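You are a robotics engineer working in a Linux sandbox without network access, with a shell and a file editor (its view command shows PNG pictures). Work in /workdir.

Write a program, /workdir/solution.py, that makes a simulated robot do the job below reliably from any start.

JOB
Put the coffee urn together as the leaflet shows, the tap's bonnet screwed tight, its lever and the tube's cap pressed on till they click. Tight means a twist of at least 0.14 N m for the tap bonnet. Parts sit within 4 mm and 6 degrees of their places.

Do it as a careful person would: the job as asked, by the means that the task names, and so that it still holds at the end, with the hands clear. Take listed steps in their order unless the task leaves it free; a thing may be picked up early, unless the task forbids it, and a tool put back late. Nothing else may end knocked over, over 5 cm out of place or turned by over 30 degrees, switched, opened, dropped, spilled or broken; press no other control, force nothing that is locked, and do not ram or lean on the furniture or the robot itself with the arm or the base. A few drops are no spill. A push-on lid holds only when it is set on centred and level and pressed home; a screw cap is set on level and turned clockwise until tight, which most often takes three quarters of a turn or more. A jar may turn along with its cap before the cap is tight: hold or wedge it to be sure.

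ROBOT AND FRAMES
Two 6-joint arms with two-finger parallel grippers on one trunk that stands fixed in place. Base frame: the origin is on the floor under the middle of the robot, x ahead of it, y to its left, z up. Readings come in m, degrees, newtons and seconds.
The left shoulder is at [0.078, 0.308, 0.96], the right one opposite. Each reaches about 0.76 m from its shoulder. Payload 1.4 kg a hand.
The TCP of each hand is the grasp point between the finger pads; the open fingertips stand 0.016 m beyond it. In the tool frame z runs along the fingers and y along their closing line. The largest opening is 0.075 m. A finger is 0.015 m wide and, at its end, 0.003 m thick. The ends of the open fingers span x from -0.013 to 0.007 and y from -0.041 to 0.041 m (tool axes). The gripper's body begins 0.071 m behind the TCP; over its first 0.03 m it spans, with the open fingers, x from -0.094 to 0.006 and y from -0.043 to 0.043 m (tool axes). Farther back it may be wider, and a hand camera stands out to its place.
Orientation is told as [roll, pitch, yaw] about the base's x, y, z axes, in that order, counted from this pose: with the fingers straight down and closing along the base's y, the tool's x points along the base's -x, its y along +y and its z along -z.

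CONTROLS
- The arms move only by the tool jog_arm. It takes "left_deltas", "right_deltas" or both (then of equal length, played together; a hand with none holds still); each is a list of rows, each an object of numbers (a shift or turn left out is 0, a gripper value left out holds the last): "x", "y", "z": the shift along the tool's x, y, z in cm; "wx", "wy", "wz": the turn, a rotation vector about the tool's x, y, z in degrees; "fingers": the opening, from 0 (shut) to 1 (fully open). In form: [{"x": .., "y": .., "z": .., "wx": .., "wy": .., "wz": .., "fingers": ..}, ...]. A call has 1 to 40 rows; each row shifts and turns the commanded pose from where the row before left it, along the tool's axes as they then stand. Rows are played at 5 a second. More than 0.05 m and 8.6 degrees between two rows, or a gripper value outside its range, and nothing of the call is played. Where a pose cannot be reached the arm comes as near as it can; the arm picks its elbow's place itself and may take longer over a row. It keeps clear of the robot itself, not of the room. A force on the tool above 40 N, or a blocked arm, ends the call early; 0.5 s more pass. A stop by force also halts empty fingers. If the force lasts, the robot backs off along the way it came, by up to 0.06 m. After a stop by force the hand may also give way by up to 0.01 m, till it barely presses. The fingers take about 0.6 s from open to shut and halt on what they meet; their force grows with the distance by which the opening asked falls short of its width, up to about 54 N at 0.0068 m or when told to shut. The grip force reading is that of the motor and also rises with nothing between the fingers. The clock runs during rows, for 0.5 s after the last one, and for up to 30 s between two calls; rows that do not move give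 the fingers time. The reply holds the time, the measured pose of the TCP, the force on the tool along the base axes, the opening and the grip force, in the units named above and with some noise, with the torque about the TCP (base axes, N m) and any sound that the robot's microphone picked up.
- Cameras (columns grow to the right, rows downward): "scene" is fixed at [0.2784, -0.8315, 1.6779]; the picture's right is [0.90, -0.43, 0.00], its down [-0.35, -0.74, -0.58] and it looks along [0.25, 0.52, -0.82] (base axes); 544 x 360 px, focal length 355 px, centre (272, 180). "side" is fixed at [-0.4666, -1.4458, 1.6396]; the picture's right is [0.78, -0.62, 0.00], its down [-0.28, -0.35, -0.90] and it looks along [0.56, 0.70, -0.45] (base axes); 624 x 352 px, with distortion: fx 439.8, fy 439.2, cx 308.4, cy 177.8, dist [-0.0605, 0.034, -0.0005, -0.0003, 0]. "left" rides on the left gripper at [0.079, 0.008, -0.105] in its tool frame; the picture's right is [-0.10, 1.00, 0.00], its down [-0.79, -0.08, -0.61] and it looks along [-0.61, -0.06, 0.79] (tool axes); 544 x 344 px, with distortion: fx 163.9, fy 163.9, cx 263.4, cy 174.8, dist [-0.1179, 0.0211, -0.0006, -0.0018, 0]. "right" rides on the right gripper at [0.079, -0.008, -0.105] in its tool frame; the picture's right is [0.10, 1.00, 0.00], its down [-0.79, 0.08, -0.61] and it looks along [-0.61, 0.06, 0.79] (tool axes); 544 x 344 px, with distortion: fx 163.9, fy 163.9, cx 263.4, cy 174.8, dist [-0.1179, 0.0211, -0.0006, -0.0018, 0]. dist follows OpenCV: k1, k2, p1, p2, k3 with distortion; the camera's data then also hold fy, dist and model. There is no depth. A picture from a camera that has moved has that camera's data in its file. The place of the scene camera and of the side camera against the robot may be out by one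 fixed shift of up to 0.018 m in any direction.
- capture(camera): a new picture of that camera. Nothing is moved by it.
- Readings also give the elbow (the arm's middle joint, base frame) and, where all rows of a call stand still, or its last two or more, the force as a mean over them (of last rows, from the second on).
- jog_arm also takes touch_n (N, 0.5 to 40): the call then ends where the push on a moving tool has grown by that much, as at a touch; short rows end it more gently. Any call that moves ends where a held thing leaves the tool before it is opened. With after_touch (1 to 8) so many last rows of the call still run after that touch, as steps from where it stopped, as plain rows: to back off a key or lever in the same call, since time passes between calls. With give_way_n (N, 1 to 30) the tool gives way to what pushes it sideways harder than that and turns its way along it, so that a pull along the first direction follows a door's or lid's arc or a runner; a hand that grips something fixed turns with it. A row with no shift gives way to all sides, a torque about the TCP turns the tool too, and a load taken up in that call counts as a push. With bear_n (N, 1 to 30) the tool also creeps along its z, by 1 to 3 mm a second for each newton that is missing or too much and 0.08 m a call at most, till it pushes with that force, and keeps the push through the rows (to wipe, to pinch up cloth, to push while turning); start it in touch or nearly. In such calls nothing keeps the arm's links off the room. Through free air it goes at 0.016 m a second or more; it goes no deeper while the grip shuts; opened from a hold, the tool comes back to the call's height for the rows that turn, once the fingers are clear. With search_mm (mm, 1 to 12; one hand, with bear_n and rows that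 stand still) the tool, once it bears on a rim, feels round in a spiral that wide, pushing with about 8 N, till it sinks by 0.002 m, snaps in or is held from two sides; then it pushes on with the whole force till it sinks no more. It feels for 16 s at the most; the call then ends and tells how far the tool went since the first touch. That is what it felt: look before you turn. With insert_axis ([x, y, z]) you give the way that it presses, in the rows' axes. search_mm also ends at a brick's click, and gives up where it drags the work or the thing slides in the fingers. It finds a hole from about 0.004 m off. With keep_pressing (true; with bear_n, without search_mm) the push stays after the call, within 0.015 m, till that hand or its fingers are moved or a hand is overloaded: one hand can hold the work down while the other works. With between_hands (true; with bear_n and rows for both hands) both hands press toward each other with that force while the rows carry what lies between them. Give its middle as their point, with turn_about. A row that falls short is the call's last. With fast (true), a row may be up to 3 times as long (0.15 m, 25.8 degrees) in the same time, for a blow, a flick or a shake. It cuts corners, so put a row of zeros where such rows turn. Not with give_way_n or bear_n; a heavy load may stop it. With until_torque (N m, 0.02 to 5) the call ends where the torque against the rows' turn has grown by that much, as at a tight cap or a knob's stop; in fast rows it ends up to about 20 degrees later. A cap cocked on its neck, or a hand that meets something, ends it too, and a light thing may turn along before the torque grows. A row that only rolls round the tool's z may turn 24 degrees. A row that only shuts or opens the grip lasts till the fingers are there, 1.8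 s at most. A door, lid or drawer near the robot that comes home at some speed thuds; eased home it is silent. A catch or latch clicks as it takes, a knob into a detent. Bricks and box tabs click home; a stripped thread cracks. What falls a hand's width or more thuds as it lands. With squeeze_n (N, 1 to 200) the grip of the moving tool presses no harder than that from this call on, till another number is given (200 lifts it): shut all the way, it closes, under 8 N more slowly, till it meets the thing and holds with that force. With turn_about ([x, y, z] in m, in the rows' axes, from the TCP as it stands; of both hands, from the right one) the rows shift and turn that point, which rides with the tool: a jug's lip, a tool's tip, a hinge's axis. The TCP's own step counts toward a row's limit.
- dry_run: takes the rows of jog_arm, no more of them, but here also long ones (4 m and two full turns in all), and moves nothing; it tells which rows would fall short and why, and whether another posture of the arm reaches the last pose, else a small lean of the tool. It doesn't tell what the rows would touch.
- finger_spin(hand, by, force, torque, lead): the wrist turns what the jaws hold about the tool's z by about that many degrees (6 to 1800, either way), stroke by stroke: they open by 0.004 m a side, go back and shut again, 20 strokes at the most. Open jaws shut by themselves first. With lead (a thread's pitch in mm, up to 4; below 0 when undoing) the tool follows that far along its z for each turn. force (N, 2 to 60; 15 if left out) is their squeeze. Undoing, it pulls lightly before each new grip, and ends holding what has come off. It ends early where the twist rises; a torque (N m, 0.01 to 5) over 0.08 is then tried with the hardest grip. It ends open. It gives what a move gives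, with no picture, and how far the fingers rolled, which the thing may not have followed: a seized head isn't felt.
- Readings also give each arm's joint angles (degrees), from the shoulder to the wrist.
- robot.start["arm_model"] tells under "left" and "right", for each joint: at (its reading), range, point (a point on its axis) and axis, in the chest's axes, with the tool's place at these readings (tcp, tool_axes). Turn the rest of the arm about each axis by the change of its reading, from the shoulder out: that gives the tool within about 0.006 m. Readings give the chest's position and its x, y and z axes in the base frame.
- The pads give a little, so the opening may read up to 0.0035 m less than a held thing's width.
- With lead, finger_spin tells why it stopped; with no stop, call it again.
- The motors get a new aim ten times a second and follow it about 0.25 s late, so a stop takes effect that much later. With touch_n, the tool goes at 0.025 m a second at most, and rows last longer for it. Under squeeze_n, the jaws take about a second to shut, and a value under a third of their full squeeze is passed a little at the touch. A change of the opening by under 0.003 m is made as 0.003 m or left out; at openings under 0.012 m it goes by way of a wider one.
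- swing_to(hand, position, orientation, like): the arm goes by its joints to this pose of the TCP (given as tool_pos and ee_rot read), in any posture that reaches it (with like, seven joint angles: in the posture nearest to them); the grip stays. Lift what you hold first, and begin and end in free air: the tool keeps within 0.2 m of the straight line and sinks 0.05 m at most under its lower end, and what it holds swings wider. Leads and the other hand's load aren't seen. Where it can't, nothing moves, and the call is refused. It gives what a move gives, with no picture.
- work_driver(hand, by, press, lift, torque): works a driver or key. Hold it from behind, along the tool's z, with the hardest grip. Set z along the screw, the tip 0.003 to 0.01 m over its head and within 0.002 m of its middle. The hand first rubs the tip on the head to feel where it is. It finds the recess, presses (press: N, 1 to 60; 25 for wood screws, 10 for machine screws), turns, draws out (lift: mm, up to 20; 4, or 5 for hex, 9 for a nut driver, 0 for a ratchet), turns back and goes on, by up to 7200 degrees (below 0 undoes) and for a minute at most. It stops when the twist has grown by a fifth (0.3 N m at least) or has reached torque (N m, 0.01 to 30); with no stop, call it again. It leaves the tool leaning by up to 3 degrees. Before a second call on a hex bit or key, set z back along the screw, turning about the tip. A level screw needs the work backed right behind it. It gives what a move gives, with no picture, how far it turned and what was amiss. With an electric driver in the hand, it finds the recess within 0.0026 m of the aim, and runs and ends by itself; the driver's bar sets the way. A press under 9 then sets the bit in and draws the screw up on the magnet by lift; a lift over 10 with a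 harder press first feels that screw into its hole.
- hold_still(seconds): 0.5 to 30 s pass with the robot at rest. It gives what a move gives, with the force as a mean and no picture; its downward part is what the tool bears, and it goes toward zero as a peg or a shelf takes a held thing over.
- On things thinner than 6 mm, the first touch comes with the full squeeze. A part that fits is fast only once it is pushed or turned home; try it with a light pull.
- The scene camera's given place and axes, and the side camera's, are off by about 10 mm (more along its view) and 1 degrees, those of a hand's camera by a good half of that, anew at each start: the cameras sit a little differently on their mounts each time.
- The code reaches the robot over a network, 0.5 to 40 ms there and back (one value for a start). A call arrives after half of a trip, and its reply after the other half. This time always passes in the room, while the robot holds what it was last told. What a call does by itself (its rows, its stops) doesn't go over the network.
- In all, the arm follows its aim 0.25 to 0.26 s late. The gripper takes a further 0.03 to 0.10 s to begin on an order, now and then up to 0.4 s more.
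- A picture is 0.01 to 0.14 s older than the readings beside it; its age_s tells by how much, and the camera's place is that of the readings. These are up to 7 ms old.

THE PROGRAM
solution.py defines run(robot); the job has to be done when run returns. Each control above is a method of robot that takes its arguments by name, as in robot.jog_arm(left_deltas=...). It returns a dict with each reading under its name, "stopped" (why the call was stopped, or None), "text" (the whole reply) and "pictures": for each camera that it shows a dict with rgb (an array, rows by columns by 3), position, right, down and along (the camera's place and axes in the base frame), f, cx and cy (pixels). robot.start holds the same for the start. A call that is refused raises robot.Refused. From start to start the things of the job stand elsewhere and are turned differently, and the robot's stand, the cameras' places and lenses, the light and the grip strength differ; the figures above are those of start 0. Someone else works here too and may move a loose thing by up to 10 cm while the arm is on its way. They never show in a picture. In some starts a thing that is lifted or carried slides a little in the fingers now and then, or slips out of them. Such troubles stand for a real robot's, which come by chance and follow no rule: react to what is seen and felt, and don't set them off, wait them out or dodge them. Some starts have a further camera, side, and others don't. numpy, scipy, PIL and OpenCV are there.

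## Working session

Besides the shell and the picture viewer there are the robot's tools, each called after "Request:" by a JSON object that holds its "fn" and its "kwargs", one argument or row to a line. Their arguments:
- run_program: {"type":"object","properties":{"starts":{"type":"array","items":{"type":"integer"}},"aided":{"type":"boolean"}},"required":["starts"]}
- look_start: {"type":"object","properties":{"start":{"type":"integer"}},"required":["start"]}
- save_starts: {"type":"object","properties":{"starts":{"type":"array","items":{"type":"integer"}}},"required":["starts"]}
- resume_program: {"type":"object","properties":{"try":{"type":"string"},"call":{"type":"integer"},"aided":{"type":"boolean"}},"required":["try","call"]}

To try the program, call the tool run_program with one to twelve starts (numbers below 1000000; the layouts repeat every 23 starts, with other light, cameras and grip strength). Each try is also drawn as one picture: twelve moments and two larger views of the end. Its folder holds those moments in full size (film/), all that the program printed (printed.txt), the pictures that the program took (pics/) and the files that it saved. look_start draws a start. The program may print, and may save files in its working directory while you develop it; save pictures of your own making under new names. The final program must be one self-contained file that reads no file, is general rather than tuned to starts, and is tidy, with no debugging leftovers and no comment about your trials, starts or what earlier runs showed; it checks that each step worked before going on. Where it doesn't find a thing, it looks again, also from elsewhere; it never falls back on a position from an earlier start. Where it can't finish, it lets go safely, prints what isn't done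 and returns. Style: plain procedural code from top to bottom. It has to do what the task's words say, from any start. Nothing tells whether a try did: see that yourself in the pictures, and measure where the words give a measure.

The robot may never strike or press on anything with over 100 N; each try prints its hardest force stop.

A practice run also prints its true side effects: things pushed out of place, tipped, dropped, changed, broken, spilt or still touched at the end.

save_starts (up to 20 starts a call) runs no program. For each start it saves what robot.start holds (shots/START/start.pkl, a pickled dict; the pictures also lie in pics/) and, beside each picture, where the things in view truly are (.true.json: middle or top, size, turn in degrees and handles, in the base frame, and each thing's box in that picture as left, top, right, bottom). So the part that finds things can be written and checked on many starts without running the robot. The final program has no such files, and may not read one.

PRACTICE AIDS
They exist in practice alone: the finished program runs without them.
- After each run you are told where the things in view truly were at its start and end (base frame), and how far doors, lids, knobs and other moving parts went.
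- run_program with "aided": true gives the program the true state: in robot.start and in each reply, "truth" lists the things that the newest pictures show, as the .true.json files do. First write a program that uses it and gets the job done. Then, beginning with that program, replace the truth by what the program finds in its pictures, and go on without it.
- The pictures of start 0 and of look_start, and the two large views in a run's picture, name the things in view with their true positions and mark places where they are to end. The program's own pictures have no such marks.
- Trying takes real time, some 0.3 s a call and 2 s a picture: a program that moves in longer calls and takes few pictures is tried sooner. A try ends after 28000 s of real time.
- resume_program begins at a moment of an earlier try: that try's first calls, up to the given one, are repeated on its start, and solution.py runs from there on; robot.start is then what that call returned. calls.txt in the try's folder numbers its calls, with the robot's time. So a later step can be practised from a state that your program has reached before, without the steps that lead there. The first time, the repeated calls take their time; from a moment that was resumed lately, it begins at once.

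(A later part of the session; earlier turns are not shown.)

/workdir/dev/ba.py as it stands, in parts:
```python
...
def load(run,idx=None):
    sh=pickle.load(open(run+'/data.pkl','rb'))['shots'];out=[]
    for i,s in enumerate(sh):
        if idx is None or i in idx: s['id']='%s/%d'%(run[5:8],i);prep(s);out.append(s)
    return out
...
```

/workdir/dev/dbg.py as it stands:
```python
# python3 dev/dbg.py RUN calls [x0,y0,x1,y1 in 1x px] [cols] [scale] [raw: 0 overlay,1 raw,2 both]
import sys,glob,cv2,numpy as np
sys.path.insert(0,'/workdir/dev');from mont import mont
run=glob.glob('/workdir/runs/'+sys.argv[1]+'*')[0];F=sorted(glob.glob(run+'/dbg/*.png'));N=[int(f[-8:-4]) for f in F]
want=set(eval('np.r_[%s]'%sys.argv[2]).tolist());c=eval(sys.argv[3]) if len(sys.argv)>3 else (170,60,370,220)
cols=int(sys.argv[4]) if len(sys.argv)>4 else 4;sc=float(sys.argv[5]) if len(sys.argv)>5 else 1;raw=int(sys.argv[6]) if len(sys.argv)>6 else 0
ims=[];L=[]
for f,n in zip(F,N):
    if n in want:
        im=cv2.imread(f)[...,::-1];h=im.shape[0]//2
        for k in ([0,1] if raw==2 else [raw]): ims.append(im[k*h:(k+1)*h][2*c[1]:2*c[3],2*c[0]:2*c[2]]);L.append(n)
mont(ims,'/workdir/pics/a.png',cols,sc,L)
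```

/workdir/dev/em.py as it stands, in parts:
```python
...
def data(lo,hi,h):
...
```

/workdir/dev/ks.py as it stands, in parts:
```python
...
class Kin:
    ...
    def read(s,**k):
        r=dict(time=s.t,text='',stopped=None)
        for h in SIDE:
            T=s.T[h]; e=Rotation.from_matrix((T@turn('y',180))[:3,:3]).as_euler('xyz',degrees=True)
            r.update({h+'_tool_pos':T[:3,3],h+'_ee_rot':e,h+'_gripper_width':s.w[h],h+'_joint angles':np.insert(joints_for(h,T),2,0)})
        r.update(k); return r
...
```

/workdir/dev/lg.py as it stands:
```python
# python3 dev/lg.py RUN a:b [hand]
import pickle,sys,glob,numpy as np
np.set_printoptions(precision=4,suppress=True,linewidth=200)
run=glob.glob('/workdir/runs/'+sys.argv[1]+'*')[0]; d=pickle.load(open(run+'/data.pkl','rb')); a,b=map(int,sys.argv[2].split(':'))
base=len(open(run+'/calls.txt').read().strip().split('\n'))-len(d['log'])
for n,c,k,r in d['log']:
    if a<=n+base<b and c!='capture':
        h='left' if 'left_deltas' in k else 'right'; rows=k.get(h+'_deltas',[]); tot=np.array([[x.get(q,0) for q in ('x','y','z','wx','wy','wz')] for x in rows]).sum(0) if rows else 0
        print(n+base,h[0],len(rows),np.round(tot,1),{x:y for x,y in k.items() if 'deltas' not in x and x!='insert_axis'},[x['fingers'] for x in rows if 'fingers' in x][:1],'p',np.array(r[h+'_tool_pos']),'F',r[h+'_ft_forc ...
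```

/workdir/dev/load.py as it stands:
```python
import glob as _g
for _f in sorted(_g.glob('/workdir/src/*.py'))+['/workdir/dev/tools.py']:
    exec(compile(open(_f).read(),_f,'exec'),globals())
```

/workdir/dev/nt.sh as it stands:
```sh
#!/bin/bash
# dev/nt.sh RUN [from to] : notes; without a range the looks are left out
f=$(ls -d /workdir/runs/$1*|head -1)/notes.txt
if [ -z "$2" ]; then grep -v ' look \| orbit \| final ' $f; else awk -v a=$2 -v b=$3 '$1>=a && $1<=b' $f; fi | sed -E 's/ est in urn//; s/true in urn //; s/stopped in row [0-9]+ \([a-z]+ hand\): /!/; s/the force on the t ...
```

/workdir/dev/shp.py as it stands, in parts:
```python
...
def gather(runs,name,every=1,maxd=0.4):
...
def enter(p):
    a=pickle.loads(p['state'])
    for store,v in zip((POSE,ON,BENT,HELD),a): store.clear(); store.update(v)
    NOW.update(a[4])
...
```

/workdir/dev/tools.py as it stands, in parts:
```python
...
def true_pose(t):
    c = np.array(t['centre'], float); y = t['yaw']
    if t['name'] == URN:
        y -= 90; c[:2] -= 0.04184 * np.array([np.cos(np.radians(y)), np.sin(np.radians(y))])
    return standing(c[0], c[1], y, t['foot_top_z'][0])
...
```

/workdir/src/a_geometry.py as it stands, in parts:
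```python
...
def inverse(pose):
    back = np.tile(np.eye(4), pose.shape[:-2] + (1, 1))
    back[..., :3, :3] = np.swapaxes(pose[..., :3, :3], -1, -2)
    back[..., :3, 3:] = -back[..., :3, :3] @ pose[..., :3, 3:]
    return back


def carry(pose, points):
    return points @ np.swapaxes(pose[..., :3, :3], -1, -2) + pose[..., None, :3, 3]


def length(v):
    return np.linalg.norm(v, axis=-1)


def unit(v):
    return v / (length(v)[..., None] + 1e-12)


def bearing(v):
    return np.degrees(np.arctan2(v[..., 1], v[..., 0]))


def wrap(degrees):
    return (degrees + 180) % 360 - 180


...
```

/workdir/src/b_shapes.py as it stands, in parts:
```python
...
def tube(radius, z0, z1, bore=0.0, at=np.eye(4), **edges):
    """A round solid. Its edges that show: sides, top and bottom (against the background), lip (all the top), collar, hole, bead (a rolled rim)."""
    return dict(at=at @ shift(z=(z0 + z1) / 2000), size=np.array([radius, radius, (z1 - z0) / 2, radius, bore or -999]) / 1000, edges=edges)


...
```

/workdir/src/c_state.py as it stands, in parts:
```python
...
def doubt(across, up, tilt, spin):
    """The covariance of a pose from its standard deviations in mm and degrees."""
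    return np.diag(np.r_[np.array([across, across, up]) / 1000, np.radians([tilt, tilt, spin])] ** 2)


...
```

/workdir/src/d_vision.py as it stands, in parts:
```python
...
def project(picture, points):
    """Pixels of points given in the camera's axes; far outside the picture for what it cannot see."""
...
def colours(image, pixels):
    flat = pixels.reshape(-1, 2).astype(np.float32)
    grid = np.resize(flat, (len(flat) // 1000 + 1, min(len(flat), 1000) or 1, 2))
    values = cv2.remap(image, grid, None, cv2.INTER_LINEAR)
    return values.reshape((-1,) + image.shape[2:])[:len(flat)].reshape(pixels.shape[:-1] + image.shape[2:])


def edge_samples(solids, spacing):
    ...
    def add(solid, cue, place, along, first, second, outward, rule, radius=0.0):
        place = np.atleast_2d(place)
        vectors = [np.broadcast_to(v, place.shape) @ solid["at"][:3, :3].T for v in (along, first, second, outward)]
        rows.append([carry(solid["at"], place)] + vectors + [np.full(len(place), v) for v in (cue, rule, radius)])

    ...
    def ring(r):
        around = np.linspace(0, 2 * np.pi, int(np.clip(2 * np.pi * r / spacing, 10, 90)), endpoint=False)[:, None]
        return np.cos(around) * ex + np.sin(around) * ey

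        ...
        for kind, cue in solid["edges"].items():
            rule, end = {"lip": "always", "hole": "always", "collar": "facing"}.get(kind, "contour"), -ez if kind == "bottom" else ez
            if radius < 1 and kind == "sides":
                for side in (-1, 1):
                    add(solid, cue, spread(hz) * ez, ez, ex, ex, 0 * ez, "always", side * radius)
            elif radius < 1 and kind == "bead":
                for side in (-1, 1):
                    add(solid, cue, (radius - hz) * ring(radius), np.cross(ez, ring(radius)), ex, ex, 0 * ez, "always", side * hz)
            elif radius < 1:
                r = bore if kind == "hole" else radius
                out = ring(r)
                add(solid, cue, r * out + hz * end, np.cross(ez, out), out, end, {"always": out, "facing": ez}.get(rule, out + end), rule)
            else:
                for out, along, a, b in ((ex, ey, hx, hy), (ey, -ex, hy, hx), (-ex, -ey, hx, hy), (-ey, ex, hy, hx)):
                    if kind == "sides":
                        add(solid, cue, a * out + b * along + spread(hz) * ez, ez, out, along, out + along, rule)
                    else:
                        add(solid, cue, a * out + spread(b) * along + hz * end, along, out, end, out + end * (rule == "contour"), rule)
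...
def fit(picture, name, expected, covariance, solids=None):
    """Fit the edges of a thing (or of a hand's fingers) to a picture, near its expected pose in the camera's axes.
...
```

View /workdir/pics/a.png

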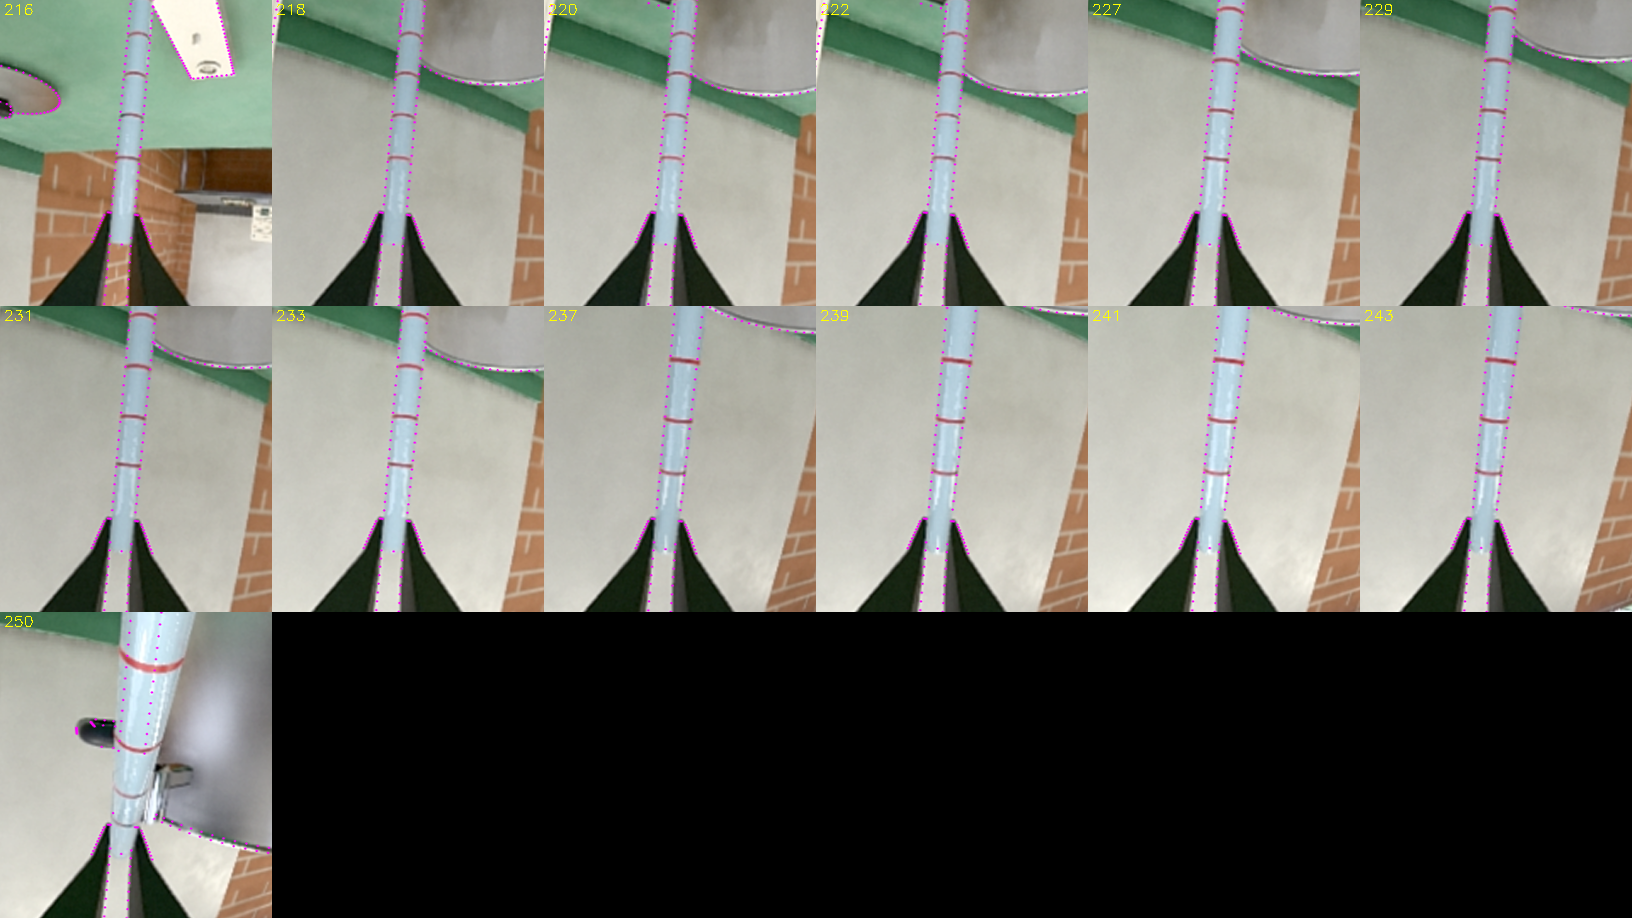

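```bash
cd /workdir && python3 dev/dbg.py 028_start3 "222,227,272,277" "(170,0,400,200)" 4 1 2; python3 - <<'E'
exec(open('/workdir/dev/load.py').read())
for run in ('3','8','11'):
  d=pickle.load(open('/workdir/runs/028_start%s/data.pkl'%run,'rb')); last=None; out=[]
  for s in d['shots']:
    if URN in s['pose']:
        P=s['pose'][URN]; t=s['truth'][URN]; k=(tuple(t['centre']),t['yaw'])
        if k!=last: out.append('%d: est %.1f true %.0f %s'%(s['n'],bearing(P[:,0]),wrap(t['yaw']-90),t['centre'][:2])); last=k
  print(run,' | '.join(out))
E
```

```text
3 21: est 173.9 true 174 [0.634, -0.005] | 33: est -176.3 true -166 [0.505, -0.002] | 202: est -166.5 true -169 [0.505, -0.005]
8 20: est 92.7 true 93 [0.627, 0.124] | 32: est 115.1 true 115 [0.512, 0.07] | 136: est 115.1 true 116 [0.512, 0.07] | 211: est 115.1 true 115 [0.512, 0.07] | 284: est 115.1 true 115 [0.512, 0.071] | 303: est 115.2 true 114 [0.512, 0.07]
11 20: est 178.0 true 179 [0.664, -0.117] | 47: est 169.9 true 176 [0.605, -0.093] | 81: est 167.0 true 172 [0.56, -0.074] | 98: est 166.2 true 167 [0.497, -0.054] | 176: est 166.7 true 167 [0.496, -0.054]
```

View /workdir/pics/a.png

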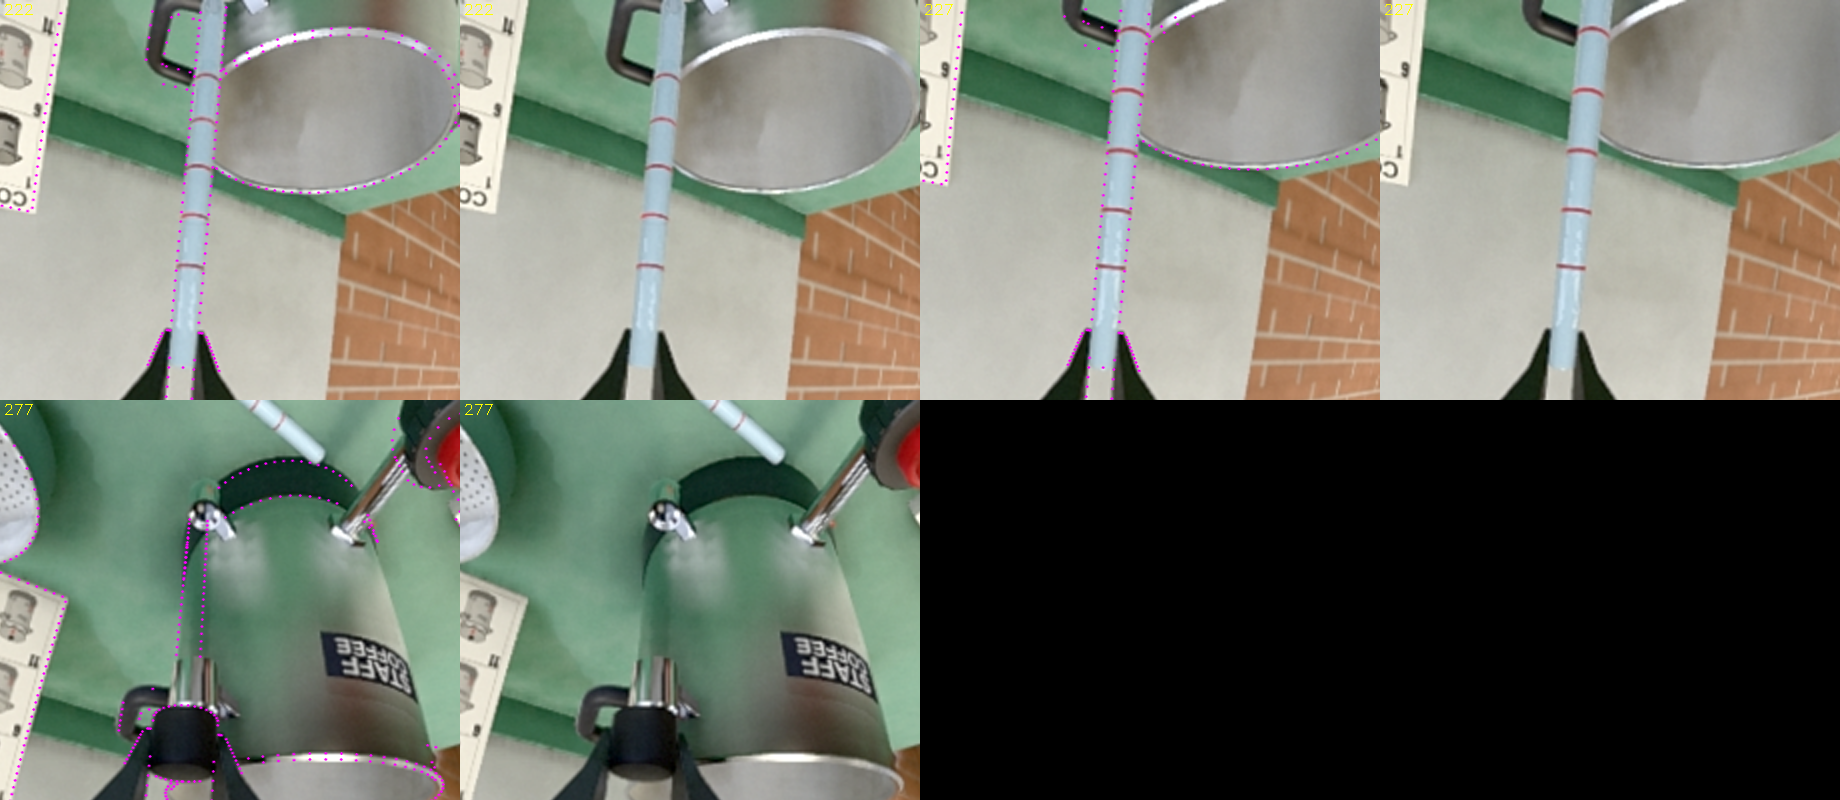

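```bash
cd /workdir && W=170 dev/nt.sh 028_start8 | grep -v "TAKEN\|LET GO"; W=170 dev/nt.sh 028_start11 | grep -v "LET GO"; grep -h "orbit" runs/028_start8/notes.txt | tail -4 | cut -c1-250
```

```text
17 25s SURVEY urn est [0.6179 0.0817] 93 true [0.6292 0.0822] 93 tilt 0 []
34 78s HAULED left 0.012 planned [0.5167 0.0252] 115 urn est [0.5184 0.0304] 115 true [0.5297 0.0321] 115 tilt 0
57 110s lowered left 1.3  plunger [164.5 -0.3 81.3] tilt 0.5 | [165.3 2. ] z [82. 136.] tilt 0 yaw 10 F [0.5, -0.5, 0.8] w 7.6 
83 139s lowered left 1.5  spring [165.6 -1.1 116.5] tilt 0.4 | [165.7 0.7] z [115. 132.] tilt 1 yaw 70 F [1.0, -0.8, 0.8] w 16.4 
96 155s TROUBLE Missing(' bonnet') ['run', 'fetch', 'take', 'approach', 'expect'] ['F [-0.2, 0.5, 0.4] w 58.4 ', 'F [0.1, -1.2, 0.5] w 13.8 ']
112 180s FIND  bonnet None -> [0.4866 0.3421] true [0.496 0.342]
112 180s RECOVERED [] [(' bonnet', [0.496, 0.342, 0.749], 0)]
135 211s lowered left 0.6  bonnet [164.2 -1. 108.1] tilt 0.7 | [164.8 -1. ] z [108. 126.] tilt 0 yaw -167 F [0.6, -0.3, -0.9] w 42.4 !
233 376s lowered left 1.0  lever [165.1 -0.5 125.5] tilt 0.1 | [163.5 0.6] z [125. 178.] tilt 1 yaw 179 F [0.6, -1.1, 0.8] w 19.8 
239 381s pressed True  lever [165.6 -1.3 120. ] tilt 2.9 | [164.4 0.2] z [121. 173.] tilt 1 yaw 179 F [-1.3, 0.0, 3.1] w 19.8 
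266 422s lowered left 0.5  tube [71.1 99.5 91.4] tilt 0.1 | [70.4 99.2] z [92. 267.] tilt 0 yaw 39 F [-2.0, -1.5, -0.7] w 11.0 
292 454s lowered left 0.1 tube cap [70.3 100.2 245.1] tilt 0.2 | [67.7 100.5] z [245. 270.] tilt 1 yaw 73 F [-0.2, -0.4, 1.0] w 28.4 
299 461s pressed True tube cap [72.5 100.6 235.8] tilt 1.5 | [69.6 99.3] z [238. 263.] tilt 0 yaw 74 F [-2.7, 3.3, 8.7] w 28.4 
324 492s lowered left -1.3  stem [-0.8 -0.4 50.7] tilt 0.2 | [-1.1 -0.6] z [50. 241.] tilt 0 yaw -19 F [1.6, 1.0, 0.1] w 8.8 
352 530s lowered left -1.2  basket [0.7 -0.6 165.8] tilt 0.2 | [-0.7 0.3] z [164. 234.] tilt 0 yaw -44 F [2.0, 0.1, -1.5] w 16.8 
381 566s lowered left 4.3 spreader plate [0.3 -2.5 231.4] tilt 0.8 | [0.4 -4.5] z [232. 248.] tilt 0 yaw -4 F [-2.8, -2.6, -2.1] w 30.0 !
390 573s lowered left 1.0 spreader plate [-0.4 0.4 228. ] tilt 0.1 | [-0.6 -1.9] z [227. 244.] tilt 0 yaw -4 F [1.2, 2.1, 0.2] w 30.0 
417 607s lowered left 0.7   [-0.9 0.7 252.7] tilt 0.0 | [-0.2 -1. ] z [251. 300.] tilt 0 yaw 162 F [2.2, -1.4, -1.1] w 35.2 
421 614s END [] real 903
17 24s SURVEY urn est [0.7093 -0.1278] 178 true [0.7058 -0.1177] 179 tilt 0 []
27 67s TAKEN right pitch 30  bonnet [250.5 -34.5 34.4] tilt 0.2 | [249.5 -36.4] z [34. 52.] tilt 0 yaw 18 F [-0.8, 0.0, -1.1] w 41.3 
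32 78s lowered left 2.4  bonnet [178.6 238.8 0.8] tilt 0.4 | [179.7 236.4] z [0. 18.] tilt 0 yaw -23 F [0.1, -0.9, 0.4] w 41.3 !
49 101s HAULED right 0.0306 planned [0.5197 -0.0869] 168 urn est [0.6262 -0.1027] 168 true [0.6467 -0.0959] 176 tilt 0
53 114s TROUBLE Missing(' urn') ['run', 'bring_urn_near', 'haul', 'approach', 'expect'] ['F [0.1, -0.8, 0.5] w 46.4 ', 'F [0.3, -1.0, 0.9] w 46.8 ']
69 138s FIND  urn None -> [0.6495 -0.1059] true [0.6467 -0.0959]
69 138s RECOVERED [] [(' urn', [0.605, -0.093, 0.87], 0)]
83 163s HAULED right 0.0306 planned [0.5298 -0.0744] 165 urn est [0.6002 -0.0879] 171 true [0.6014 -0.0798] 172 tilt 0
100 187s HAULED right 0.0306 planned [0.5324 -0.0683] 166 urn est [0.5377 -0.0709] 167 true [0.5378 -0.0634] 167 tilt 0
115 209s TAKEN left pitch 30  plunger [204.4 -308.6 57.2] tilt 0.2 | [206.3 -307.9] z [56. 110.] tilt 1 yaw 49 F [0.6, 0.1, -1.1] w 7.4 
123 220s lowered left -0.7  plunger [163.5 -0.5 79.4] tilt 0.4 | [165.1 -0.3] z [80. 134.] tilt 0 yaw 11 F [0.3, 0.2, 1.4] w 7.4 
141 242s TAKEN left pitch 30  spring [163.7 -272.5 57. ] tilt 0.5 | [164.3 -272.4] z [56. 72.] tilt 0 yaw 51 F [0.8, -0.1, -1.3] w 16.0 
149 252s lowered left -0.2  spring [165.5 0. 114.8] tilt 0.2 | [167. 0.2] z [114. 130.] tilt 0 yaw 22 F [-0.2, -0.1, 0.7] w 16.0 
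167 274s TAKEN right pitch 30  bonnet [-48.9 283.9 35.7] tilt 0.3 | [-48.4 284. ] z [33. 52.] tilt 0 yaw -11 F [0.1, 0.5, -1.3] w 41.3 
175 288s lowered left 1.3  bonnet [165.1 -0.2 108.9] tilt 0.1 | [163.9 0.5] z [108. 126.] tilt 0 yaw 35 F [-0.4, -1.1, 6.1] w 41.3 
234 410s TAKEN left pitch 50  lever [120.4 -233.5 57.8] tilt 0.3 | [119.4 -233.5] z [56. 109.] tilt 1 yaw 49 F [1.9, -0.9, -1.9] w 19.9 
243 420s lowered left 0.6  lever [164.3 -0.4 125.1] tilt 0.1 | [164.8 0.7] z [124. 176.] tilt 1 yaw 1 F [-0.7, 0.8, 0.5] w 19.9 
247 424s pressed True  lever [166.3 1.3 122.2] tilt 0.3 | [164.8 0.7] z [121. 173.] tilt 1 yaw 2 F [-1.2, 1.9, 4.3] w 19.9 
264 449s TAKEN right pitch 50  tube [78.6 -195.4 37. ] tilt 0.1 | [77.8 -195.9] z [36. 211.] tilt 0 yaw 47 F [0.4, 0.4, -1.0] w 11.3 
273 466s lowered left -0.2  tube [70.4 99.1 90.8] tilt 0.2 | [70.3 98.9] z [90. 265.] tilt 1 yaw 18 F [-0.8, 0.6, -0.1] w 11.3 
291 487s TAKEN right pitch 30 tube cap [-73.5 380.8 33.4] tilt 0.4 | [-74.7 380.5] z [31. 56.] tilt 0 yaw 113 F [0.3, -0.5, -0.3] w 28.9 
300 498s lowered left 0.7 tube cap [71.2 100.1 245.7] tilt 0.1 | [70.1 99.9] z [244. 270.] tilt 1 yaw 151 F [0.9, 0.6, 0.5] w 28.9 
306 504s pressed True tube cap [71. 100.8 238.4] tilt 0.6 | [70.3 98.9] z [238. 263.] tilt 0 yaw 150 F [-0.3, 0.9, 4.0] w 28.9 
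322 524s TROUBLE Trouble('the right hand was stopped: !the held thing left the tool; the commanded pose is now the measured one') ['run', 'fetch', 'take', 'glide'] ['F [-
339 547s FIND  stem None -> [0.4283 -0.2783] true [0.427 -0.271]
339 547s RECOVERED [] []
354 566s TAKEN right pitch 45  stem [64.4 226.4 33.7] tilt 0.6 | [62.4 226.4] z [33. 223.] tilt 1 yaw 118 F [-1.9, 0.3, -1.0] w 9.0 
362 582s lowered left -0.2  stem [0.3 1. 51.8] tilt 0.1 | [-0.4 0.5] z [51. 241.] tilt 0 yaw 124 F [2.2, 1.6, 0.2] w 9.0 
380 603s TAKEN right pitch 45  basket [-197.4 257. 28.6] tilt 1.7 | [-198. 256.6] z [24. 98.] tilt 2 yaw 26 F [-0.5, -0.4, -2.5] w 17.2 
388 617s lowered left 0.3  basket [-3. -0.5 167.3] tilt 0.2 | [-2.3 0.1] z [165. 236.] tilt 0 yaw 40 F [0.7, 0.3, -1.4] w 16.8 
406 638s TAKEN right pitch 35 spreader plate [-109.4 520.2 32.5] tilt 0.2 | [-111.3 520.9] z [29. 47.] tilt 1 yaw -65 F [1.3, -0.5, -1.3] w 30.4 
414 651s lowered left -1.2 spreader plate [0.2 -0.1 225.8] tilt 0.1 | [-2.1 -0.9] z [223. 241.] tilt 1 yaw -16 F [2.5, 1.5, 1.2] w 30.0 
432 672s TAKEN left pitch 60   [-175.3 -299.1 23.5] tilt 2.2 | [-175.8 -297.6] z [17. 72.] tilt 1 yaw -139 F [7.2, -1.5, -3.9] w 35.1 
441 684s lowered left 1.3   [-0.8 0.4 253.3] tilt 0.2 | [-2.3 0.1] z [253. 301.] tilt 0 yaw -163 F [4.3, -2.8, -0.3] w 35.1 
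445 692s END [] real 1003
192 315s orbit -80 went -80 None tap bonnet est in urn [165.1  -2.8 103.5] tilt 0.6 | true in urn [164.4   0.2] z [103. 121.] tilt 0 yaw -10 [ 0.01 -0.13  0.04]
197 324s orbit -80 went -80 None tap bonnet est in urn [164.6  -2.6 103.1] tilt 0.8 | true in urn [164.4   0.2] z [103. 121.] tilt 0 yaw -89 [0.01 0.   0.  ]
202 334s orbit -80 went -68 stopped in row 10 (left hand): the torque grew by the amount asked; the commanded pose is now the measured one tap bonnet est in urn [166.6  -3.8 102.9] tilt 1.2 | true in urn [164.4   0.2] z [102. 120.] tilt 0 yaw -161 [ 
207 341s orbit -80 went -9 stopped in row 3 (left hand): the torque grew by the amount asked; the commanded pose is now the measured one tap bonnet est in urn [166.7   0.8 102.8] tilt 0.5 | true in urn [164.4   0.2] z [102. 120.] tilt 0 yaw -164 [-0.
```

```bash
cd /workdir && python3 dev/lg.py 028_start11 40:50 | cut -c1-220;  python3 dev/lg.py 028_start11 74:83 | cut -c1-220; python3 dev/lg.py 028_start11 318:324 | cut -c1-220; python3 - <<'E'
exec(open('/workdir/dev/load.py').read())
d=pickle.load(open('/workdir/runs/028_start11/data.pkl','rb'))
for n,c,k,r in d['log']:
    if (42<=n<=47 or 320<=n<=323) and 'truth' in r and c!='capture':
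        t={x['name']:x for x in (r['truth'] if isinstance(r['truth'],list) else r['truth']['things'])}
        if n<50: T=true_pose(t[URN]); print(n,c,r['right_tool_pos'],r['right_ee_rot'],'urn',T[:2,3],'%.0f'%bearing(T[:,0]),t[URN].get('tilt'),'tap',carry(T,np.array([[.165,0,.098]]))[0])
        else: print(n,t.get(STEM),r['text'][-300:])
E
```

```text
41 r 3 [ 0.7 -0.   3.1 -0.3 -0.1 -0. ] {} [] p [ 0.5356 -0.1116  0.8489] F [-0.2, 0.3, 0.7] w 0.046 0.1  
42 r 2 [ 0.2  0.   0.8 -0.3 -0.  -0. ] {} [] p [ 0.5374 -0.112   0.8406] F [0.1, 0.9, 1.0] w 0.046 0.0  
43 r 1 [0 0 0 0 0 0] {'squeeze_n': 50} [0.0] p [ 0.5372 -0.1118  0.8402] F [-1.4, -0.8, 0.4] w 0.032 47.8  
44 r 9 [ 6.1 -0.7 -3.4  4.1  0.1  6.9] {} [] p [ 0.498  -0.0908  0.8409] F [10.8, -3.9, -0.2] w 0.0316 46.6  
45 r 9 [ 7.5 -2.6 -4.5  2.1  6.5  1. ] {} [] p [ 0.4216 -0.0528  0.8443] F [1.4, 1.5, -0.6] w 0.0 0.0 stopped in row 5 (right hand): the held thing left the tool; the commanded pose is now the 
46 r 1 [0 0 0 0 0 0] {} [0.6213333333333334] p [ 0.4214 -0.0525  0.8446] F [-0.1, -0.5, -0.6] w 0.0468 0.0  
48 r 4 [-0.9 -0.1 -4.4  0.   0.  -0. ] {} [] p [ 0.4155 -0.0481  0.8867] F [0.1, -1.2, 0.1] w 0.0468 0.1  
75 r 3 [ 1.5  0.1  2.8  0.   0.4 -0.3] {} [] p [ 0.4765 -0.0808  0.8451] F [-1.1, -0.9, -0.1] w 0.0468 0.0  
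76 r 2 [ 0.5 -0.1  0.7 -0.5  0.2 -0.1] {} [] p [ 0.4773 -0.0828  0.8363] F [-1.1, 1.2, -0.2] w 0.0468 0.0  
77 r 1 [0 0 0 0 0 0] {'squeeze_n': 50} [0.0] p [ 0.4773 -0.0824  0.8351] F [1.9, 0.3, -0.3] w 0.032 47.4  
78 r 9 [ 3.1 -0.2 -3.5  4.6  0.1  3.8] {} [] p [ 0.4474 -0.0654  0.8379] F [12.0, -0.1, -3.9] w 0.0316 46.2  
79 r 9 [ 3.7 -0.8 -4.   2.9  2.7  2.1] {} [] p [ 0.3959 -0.032   0.8359] F [1.6, 2.8, -0.6] w 0.0 0.1 stopped in row 8 (right hand): the held thing left the tool; the commanded pose is now the 
80 r 1 [0 0 0 0 0 0] {} [0.6213333333333334] p [ 0.396  -0.0325  0.8358] F [1.2, 0.0, 0.0] w 0.0472 0.1  
82 r 4 [-1.7 -0.1 -4.1  0.1  0.  -0. ] {} [] p [ 0.3818 -0.0224  0.8762] F [0.3, -0.3, -1.1] w 0.0472 0.0  
319 r 3 [ 1.  -0.2  3.   0.1  0.1 -0.4] {} [] p [ 0.4251 -0.27    0.9314] F [0.5, 0.4, 0.8] w 0.0261 0.0  
320 r 2 [ 0.5  0.2  0.7 -0.   0.2  0.1] {} [] p [ 0.4271 -0.2683  0.9223] F [0.2, -0.6, 1.0] w 0.0261 0.0  
321 r 1 [0 0 0 0 0 0] {'squeeze_n': 50} [0.0] p [ 0.4274 -0.2674  0.9228] F [1.6, 0.4, 1.8] w 0.0086 42.9  
322 r 4 [-2.5  0.  -2.5  0.   0.  -0. ] {} [] p [ 0.4268 -0.2682  0.957 ] F [0.6, -0.6, -1.1] w 0.0 45.1 stopped in row 4 (right hand): the held thing left the tool; the commanded pose is now the 
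323 r 1 [0 0 0 0 0 0] {} [0.3440000000000001] p [ 0.4268 -0.2683  0.9568] F [0.5, 0.8, 0.1] w 0.0261 0.1  
42 jog_arm [0.5374, -0.112, 0.8406] [0.8, -28.8, -31.4] urn [ 0.7058 -0.1177] 179 0 tap [ 0.5409 -0.1149  0.838 ]
43 jog_arm [0.5372, -0.1118, 0.8402] [0.6, -28.7, -31.3] urn [ 0.7058 -0.1177] 179 0 tap [ 0.5409 -0.1149  0.838 ]
44 jog_arm [0.498, -0.0908, 0.8409] [1.8, -34.9, -41.7] urn [ 0.6748 -0.1047] 179 0 tap [ 0.5099 -0.1019  0.838 ]
45 jog_arm [0.4216, -0.0528, 0.8443] [-1.3, -22.4, -39.1] urn [ 0.6467 -0.0959] 176 0 tap [ 0.4821 -0.0844  0.838 ]
46 jog_arm [0.4214, -0.0525, 0.8446] [-1.4, -22.4, -39.1] urn [ 0.6467 -0.0959] 176 0 tap [ 0.4821 -0.0844  0.838 ]
320 {'name': 'pump stem', 'centre': [0.433, -0.268, 0.835], 'size': [0.055, 0.055, 0.19], 'yaw': 22.0, 'tilt': 0, 'foot_top_z': [0.74, 0.93]} th: 0.0261
right_gripper_force: 0.0
right_joint angles: [6.0, -4.6, 0.0, 131.5, 8.5, 93.4, 3.9]
right_elbow: [0.0593, -0.3001, 1.2231]
right joints allow a turn about the tool's z of: [120.0, -120.0]
chest position: [0.0, -0.0001, 0.96]
chest axes: [[1.0, 0.0, 0.0], [0.0, 1.0, 0.0], [0.0, 0.0, 1.0]]
321 {'name': 'pump stem', 'centre': [0.433, -0.268, 0.835], 'size': [0.055, 0.055, 0.19], 'yaw': 21.0, 'tilt': 0, 'foot_top_z': [0.74, 0.93]} h: 0.0086
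right_gripper_force: 42.9
right_joint angles: [6.1, -4.4, 0.0, 131.1, 8.9, 93.3, 4.0]
right_elbow: [0.0599, -0.3001, 1.2229]
right joints allow a turn about the tool's z of: [120.0, -120.0]
chest position: [0.0, -0.0001, 0.96]
chest axes: [[1.0, 0.0, 0.0], [0.0, 1.0, 0.0], [0.0, 0.0, 1.0]]
322 {'name': 'pump stem', 'centre': [0.427, -0.271, 0.835], 'size': [0.055, 0.055, 0.19], 'yaw': 15.0, 'tilt': 0, 'foot_top_z': [0.74, 0.93]} lbow: [0.0471, -0.3009, 1.222]
right joints allow a turn about the tool's z of: [120.0, -120.0]
chest position: [0.0, -0.0001, 0.96]
chest axes: [[1.0, 0.0, 0.0], [0.0, 1.0, 0.0], [0.0, 0.0, 1.0]]
stopped in row 4 (right hand): the held thing left the tool; the commanded pose is now the measured one
323 {'name': 'pump stem', 'centre': [0.427, -0.271, 0.835], 'size': [0.055, 0.055, 0.19], 'yaw': 15.0, 'tilt': 0, 'foot_top_z': [0.74, 0.93]} th: 0.0261
right_gripper_force: 0.1
right_joint angles: [6.0, -7.1, 0.0, 125.4, 17.3, 93.3, 4.0]
right_elbow: [0.0471, -0.3009, 1.222]
right joints allow a turn about the tool's z of: [120.0, -120.0]
chest position: [0.0, -0.0001, 0.96]
chest axes: [[1.0, 0.0, 0.0], [0.0, 1.0, 0.0], [0.0, 0.0, 1.0]]
```

```bash
cd /workdir && cat > dev/tl.py <<'E'
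# python3 dev/tl.py RUN name [a:b] : changes of the true pose of a thing
import pickle,sys,glob,numpy as np
run=glob.glob('/workdir/runs/'+sys.argv[1]+'*')[0]; d=pickle.load(open(run+'/data.pkl','rb')); a,b=map(int,(sys.argv[3] if len(sys.argv)>3 else '0:9999').split(':'))
base=len(open(run+'/calls.txt').read().strip().split('\n'))-len(d['log']); last=None
for n,c,k,r in d['log']:
    for t in (r['truth'] if isinstance(r.get('truth'),list) else r.get('truth',{}).get('things',[])):
        key=(t['centre'],t['yaw'],t.get('tilt'))
        if sys.argv[2] in t['name'] and key!=last and a<=n+base<b and not(sys.argv[2]=='urn' and 'lid' in t['name']): print(n+base,*key,t['foot_top_z'],{x:y for x,y in k.items() if 'deltas' not in x}); last=key
E
python3 dev/tl.py 028_start3 urn 33:210; python3 dev/lg.py 028_start3 189:201 | cut -c1-200; W=250 dev/nt.sh 028_start3 175 200 | sed -E 's/ !?(basket|plate|lid|cap|stem|board) [0-9.]+\/[0-9]+\/[0-9]+//g'
```

```text
33 [0.505, -0.002, 0.87] -76.0 0 [0.74, 1.0] {'camera': np.str_('right')}
196 [0.505, -0.003, 0.87] -77.0 0 [0.74, 1.0] {}
197 [0.502, -0.005, 0.871] -79.0 1 [0.738, 1.004] {}
198 [0.505, -0.005, 0.87] -79.0 0 [0.74, 1.0] {}
189 l 2 [ 0.4 -0.   0.3 -0.1  0.2 -0.2] {} [] p [ 0.3797 -0.0215  0.8848] F [0.7, 0.0, 0.8] w 0.02 51.5  
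190 l 4 [ 0.7  0.   0.8  0.2 -0.4 -0. ] {'touch_n': 6} [] p [ 0.384  -0.0228  0.8813] F [-0.5, 0.3, 0.0] w 0.02 51.0 stopped in row 4 (left hand): the force on the tool changed by as much as was asked
191 l 3 [ 0.7 -0.   0.2  0.   1.1  0.6] {'touch_n': 6} [] p [ 0.3839 -0.0228  0.8808] F [-0.7, -0.8, 2.0] w 0.02 51.0 stopped in row 3 (left hand): the force on the tool changed by as much as was aske
193 l 3 [ 3.1  0.5 -0.3 -0.4  6.6  1.9] {} [] p [ 0.3804 -0.0194  0.8754] F [2.3, -1.6, 1.4] w 0.02 50.8  
194 l 3 [ 2.2  0.3 -0.2 -0.3  4.6  1.3] {} [] p [ 0.3785 -0.0184  0.8711] F [4.8, -5.2, 2.5] w 0.02 50.9  
195 l 3 [ 2.2  0.3 -0.2 -0.3  4.7  1.2] {} [] p [ 0.3769 -0.0184  0.8687] F [4.6, -2.9, 11.9] w 0.02 51.3  
196 l 3 [ 2.1  0.3 -0.1 -0.3  4.7  1.1] {} [] p [ 0.375  -0.0149  0.866 ] F [5.8, -4.4, 15.1] w 0.02 51.1  
197 l 3 [ 2.1  0.3 -0.1 -0.3  4.7  1.1] {} [] p [ 0.3714 -0.0117  0.8606] F [4.9, -4.9, 18.2] w 0.02 51.3  ['heard: snap']
198 l 4 [ -9.2  -1.2   0.1   1.9 -20.4  -5.4] {} [] p [ 0.3792 -0.0177  0.871 ] F [-3.7, 3.1, 7.9] w 0.02 50.8  
199 l 1 [0 0 0 0 0 0] {} [0.47200000000000003] p [ 0.378  -0.0167  0.8683] F [-2.0, 1.4, 4.1] w 0.035 0.0  
200 l 4 [-1.7  0.2 -4.2 -0.   0.   0. ] {} [] p [ 0.3577 -0.0033  0.9001] F [-0.3, -0.8, -1.1] w 0.035 0.0  
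175 306s look left lever 1.00/43/0 urn 0.83/138/1 tube 0.80/51/0 
177 308s look left lever 0.92/60/1 urn 0.78/83/0 !tube 0.26/19/0 
182 313s look left lever 0.88/24/0 urn 0.78/89/0 !tube 0.42/26/0 | held err [-4.5 4.3 -0.5] tilt est 2.7 true 0
182 313s TAKEN left pitch 50  lever [109.1 -202.7 56.7] tilt 2.7 | [107.9 -202. ] z [55. 108.] tilt 0 yaw -17 F [0.2, -0.4, -0.9] w 20.0 
184 319s look left lever 0.81/21/2 urn 0.85/202/12 tube 0.96/24/2 | held err [-3.3 4.1 0.3] tilt est 1.4 true 3
186 320s look left lever 0.86/21/1 urn 0.82/206/4 tube 0.92/26/1 | held err [-4.1 3.8 0.1] tilt est 0.4 true 2
188 322s look left lever 0.90/21/0 urn 0.78/218/2 tube 0.82/28/0 | held err [-3.4 4.9 0.1] tilt est 0.3 true 2
191 326s lowered left 6.5  lever [162.6 2. 131.2] tilt 1.2 | [164.8 1.3] z [129. 182.] tilt 2 yaw 1 F [-0.7, -0.8, 2.0] w 20.0 !
192 326s look left lever 0.86/21/0 urn 0.84/233/1 tube 0.79/28/1 | held err [-4.5 3.8 -0.2] tilt est 1.6 true 2
198 333s pressed True  lever [166.3 -4.2 120.8] tilt 0.8 | [166. -0.7] z [121. 173.] tilt 1 yaw 5 F [-3.7, 3.1, 7.9] w 20.0 
200 335s LET GO  lever [166.3 -4.2 120.8] tilt 0.8 | [164.8 -1.5] z [121. 173.] tilt 0 yaw 4
```

```bash
cd /workdir && python3 - <<'E'
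p='src/d_vision.py'; s=open(p).read()
s=s.replace('''            elif radius < 1:
                r = bore''','''            elif radius < 1 and kind == "band":
                for side in (-1, 1):
                    out = ring(2 * radius)
                    add(solid, cue, radius * out + side * hz * ez, np.cross(ez, out), out, out, side * ez, "facing")
            elif radius < 1:
                r = bore''')
open(p,'w').write(s)
E
cat >> dev/shp2.py <<'E'
if which=='tube':
    pics=[p for p in gather(['028_start8','028_start11','018'],GLASS,1,0.13) if p['held'].get(p['cam'])==GLASS or length(p['E'][:3,3])<0.22]; print(len(pics))
    def make(x):
        return [tube(x[0],0,175,sides=BLUE,top=BLUE,bottom=BLUE)]+[tube(x[0],z-x[1],z+x[1],band=RED) for z in x[2:]]
    SHAPES[GLASS]=make([6,.7,30,55,80,105,130])
    ims=[]
    for p in pics[:40:4]:
        enter(p); f=fit(p,GLASS,p['E'],doubt(.5,.5,.3,.3),[tube(6,0,175,sides=BLUE,top=BLUE)])
        if not f: continue
        pose=f['pose']; eye=inverse(pose)[:3,3]; z=np.arange(0,175,.5)/1000; d=unit(eye*[1,1,0])*.006
        c=colours(p['fine'],project(p,carry(pose,d+z[:,None]*UP))); r=c[:,0]-c[:,1]; r=r-np.median(r)
        pk=[k/2 for k in range(2,348) if r[k]>12 and r[k]==r[max(0,k-12):k+12].max()]; print(p['id'],pk,round(f['share'],2))
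E
python3 dev/shp2.py tube
```

```text
13
('/028_start8', 58) [132.0] 0.82
('/028_start8', 228) [] 0.88
```

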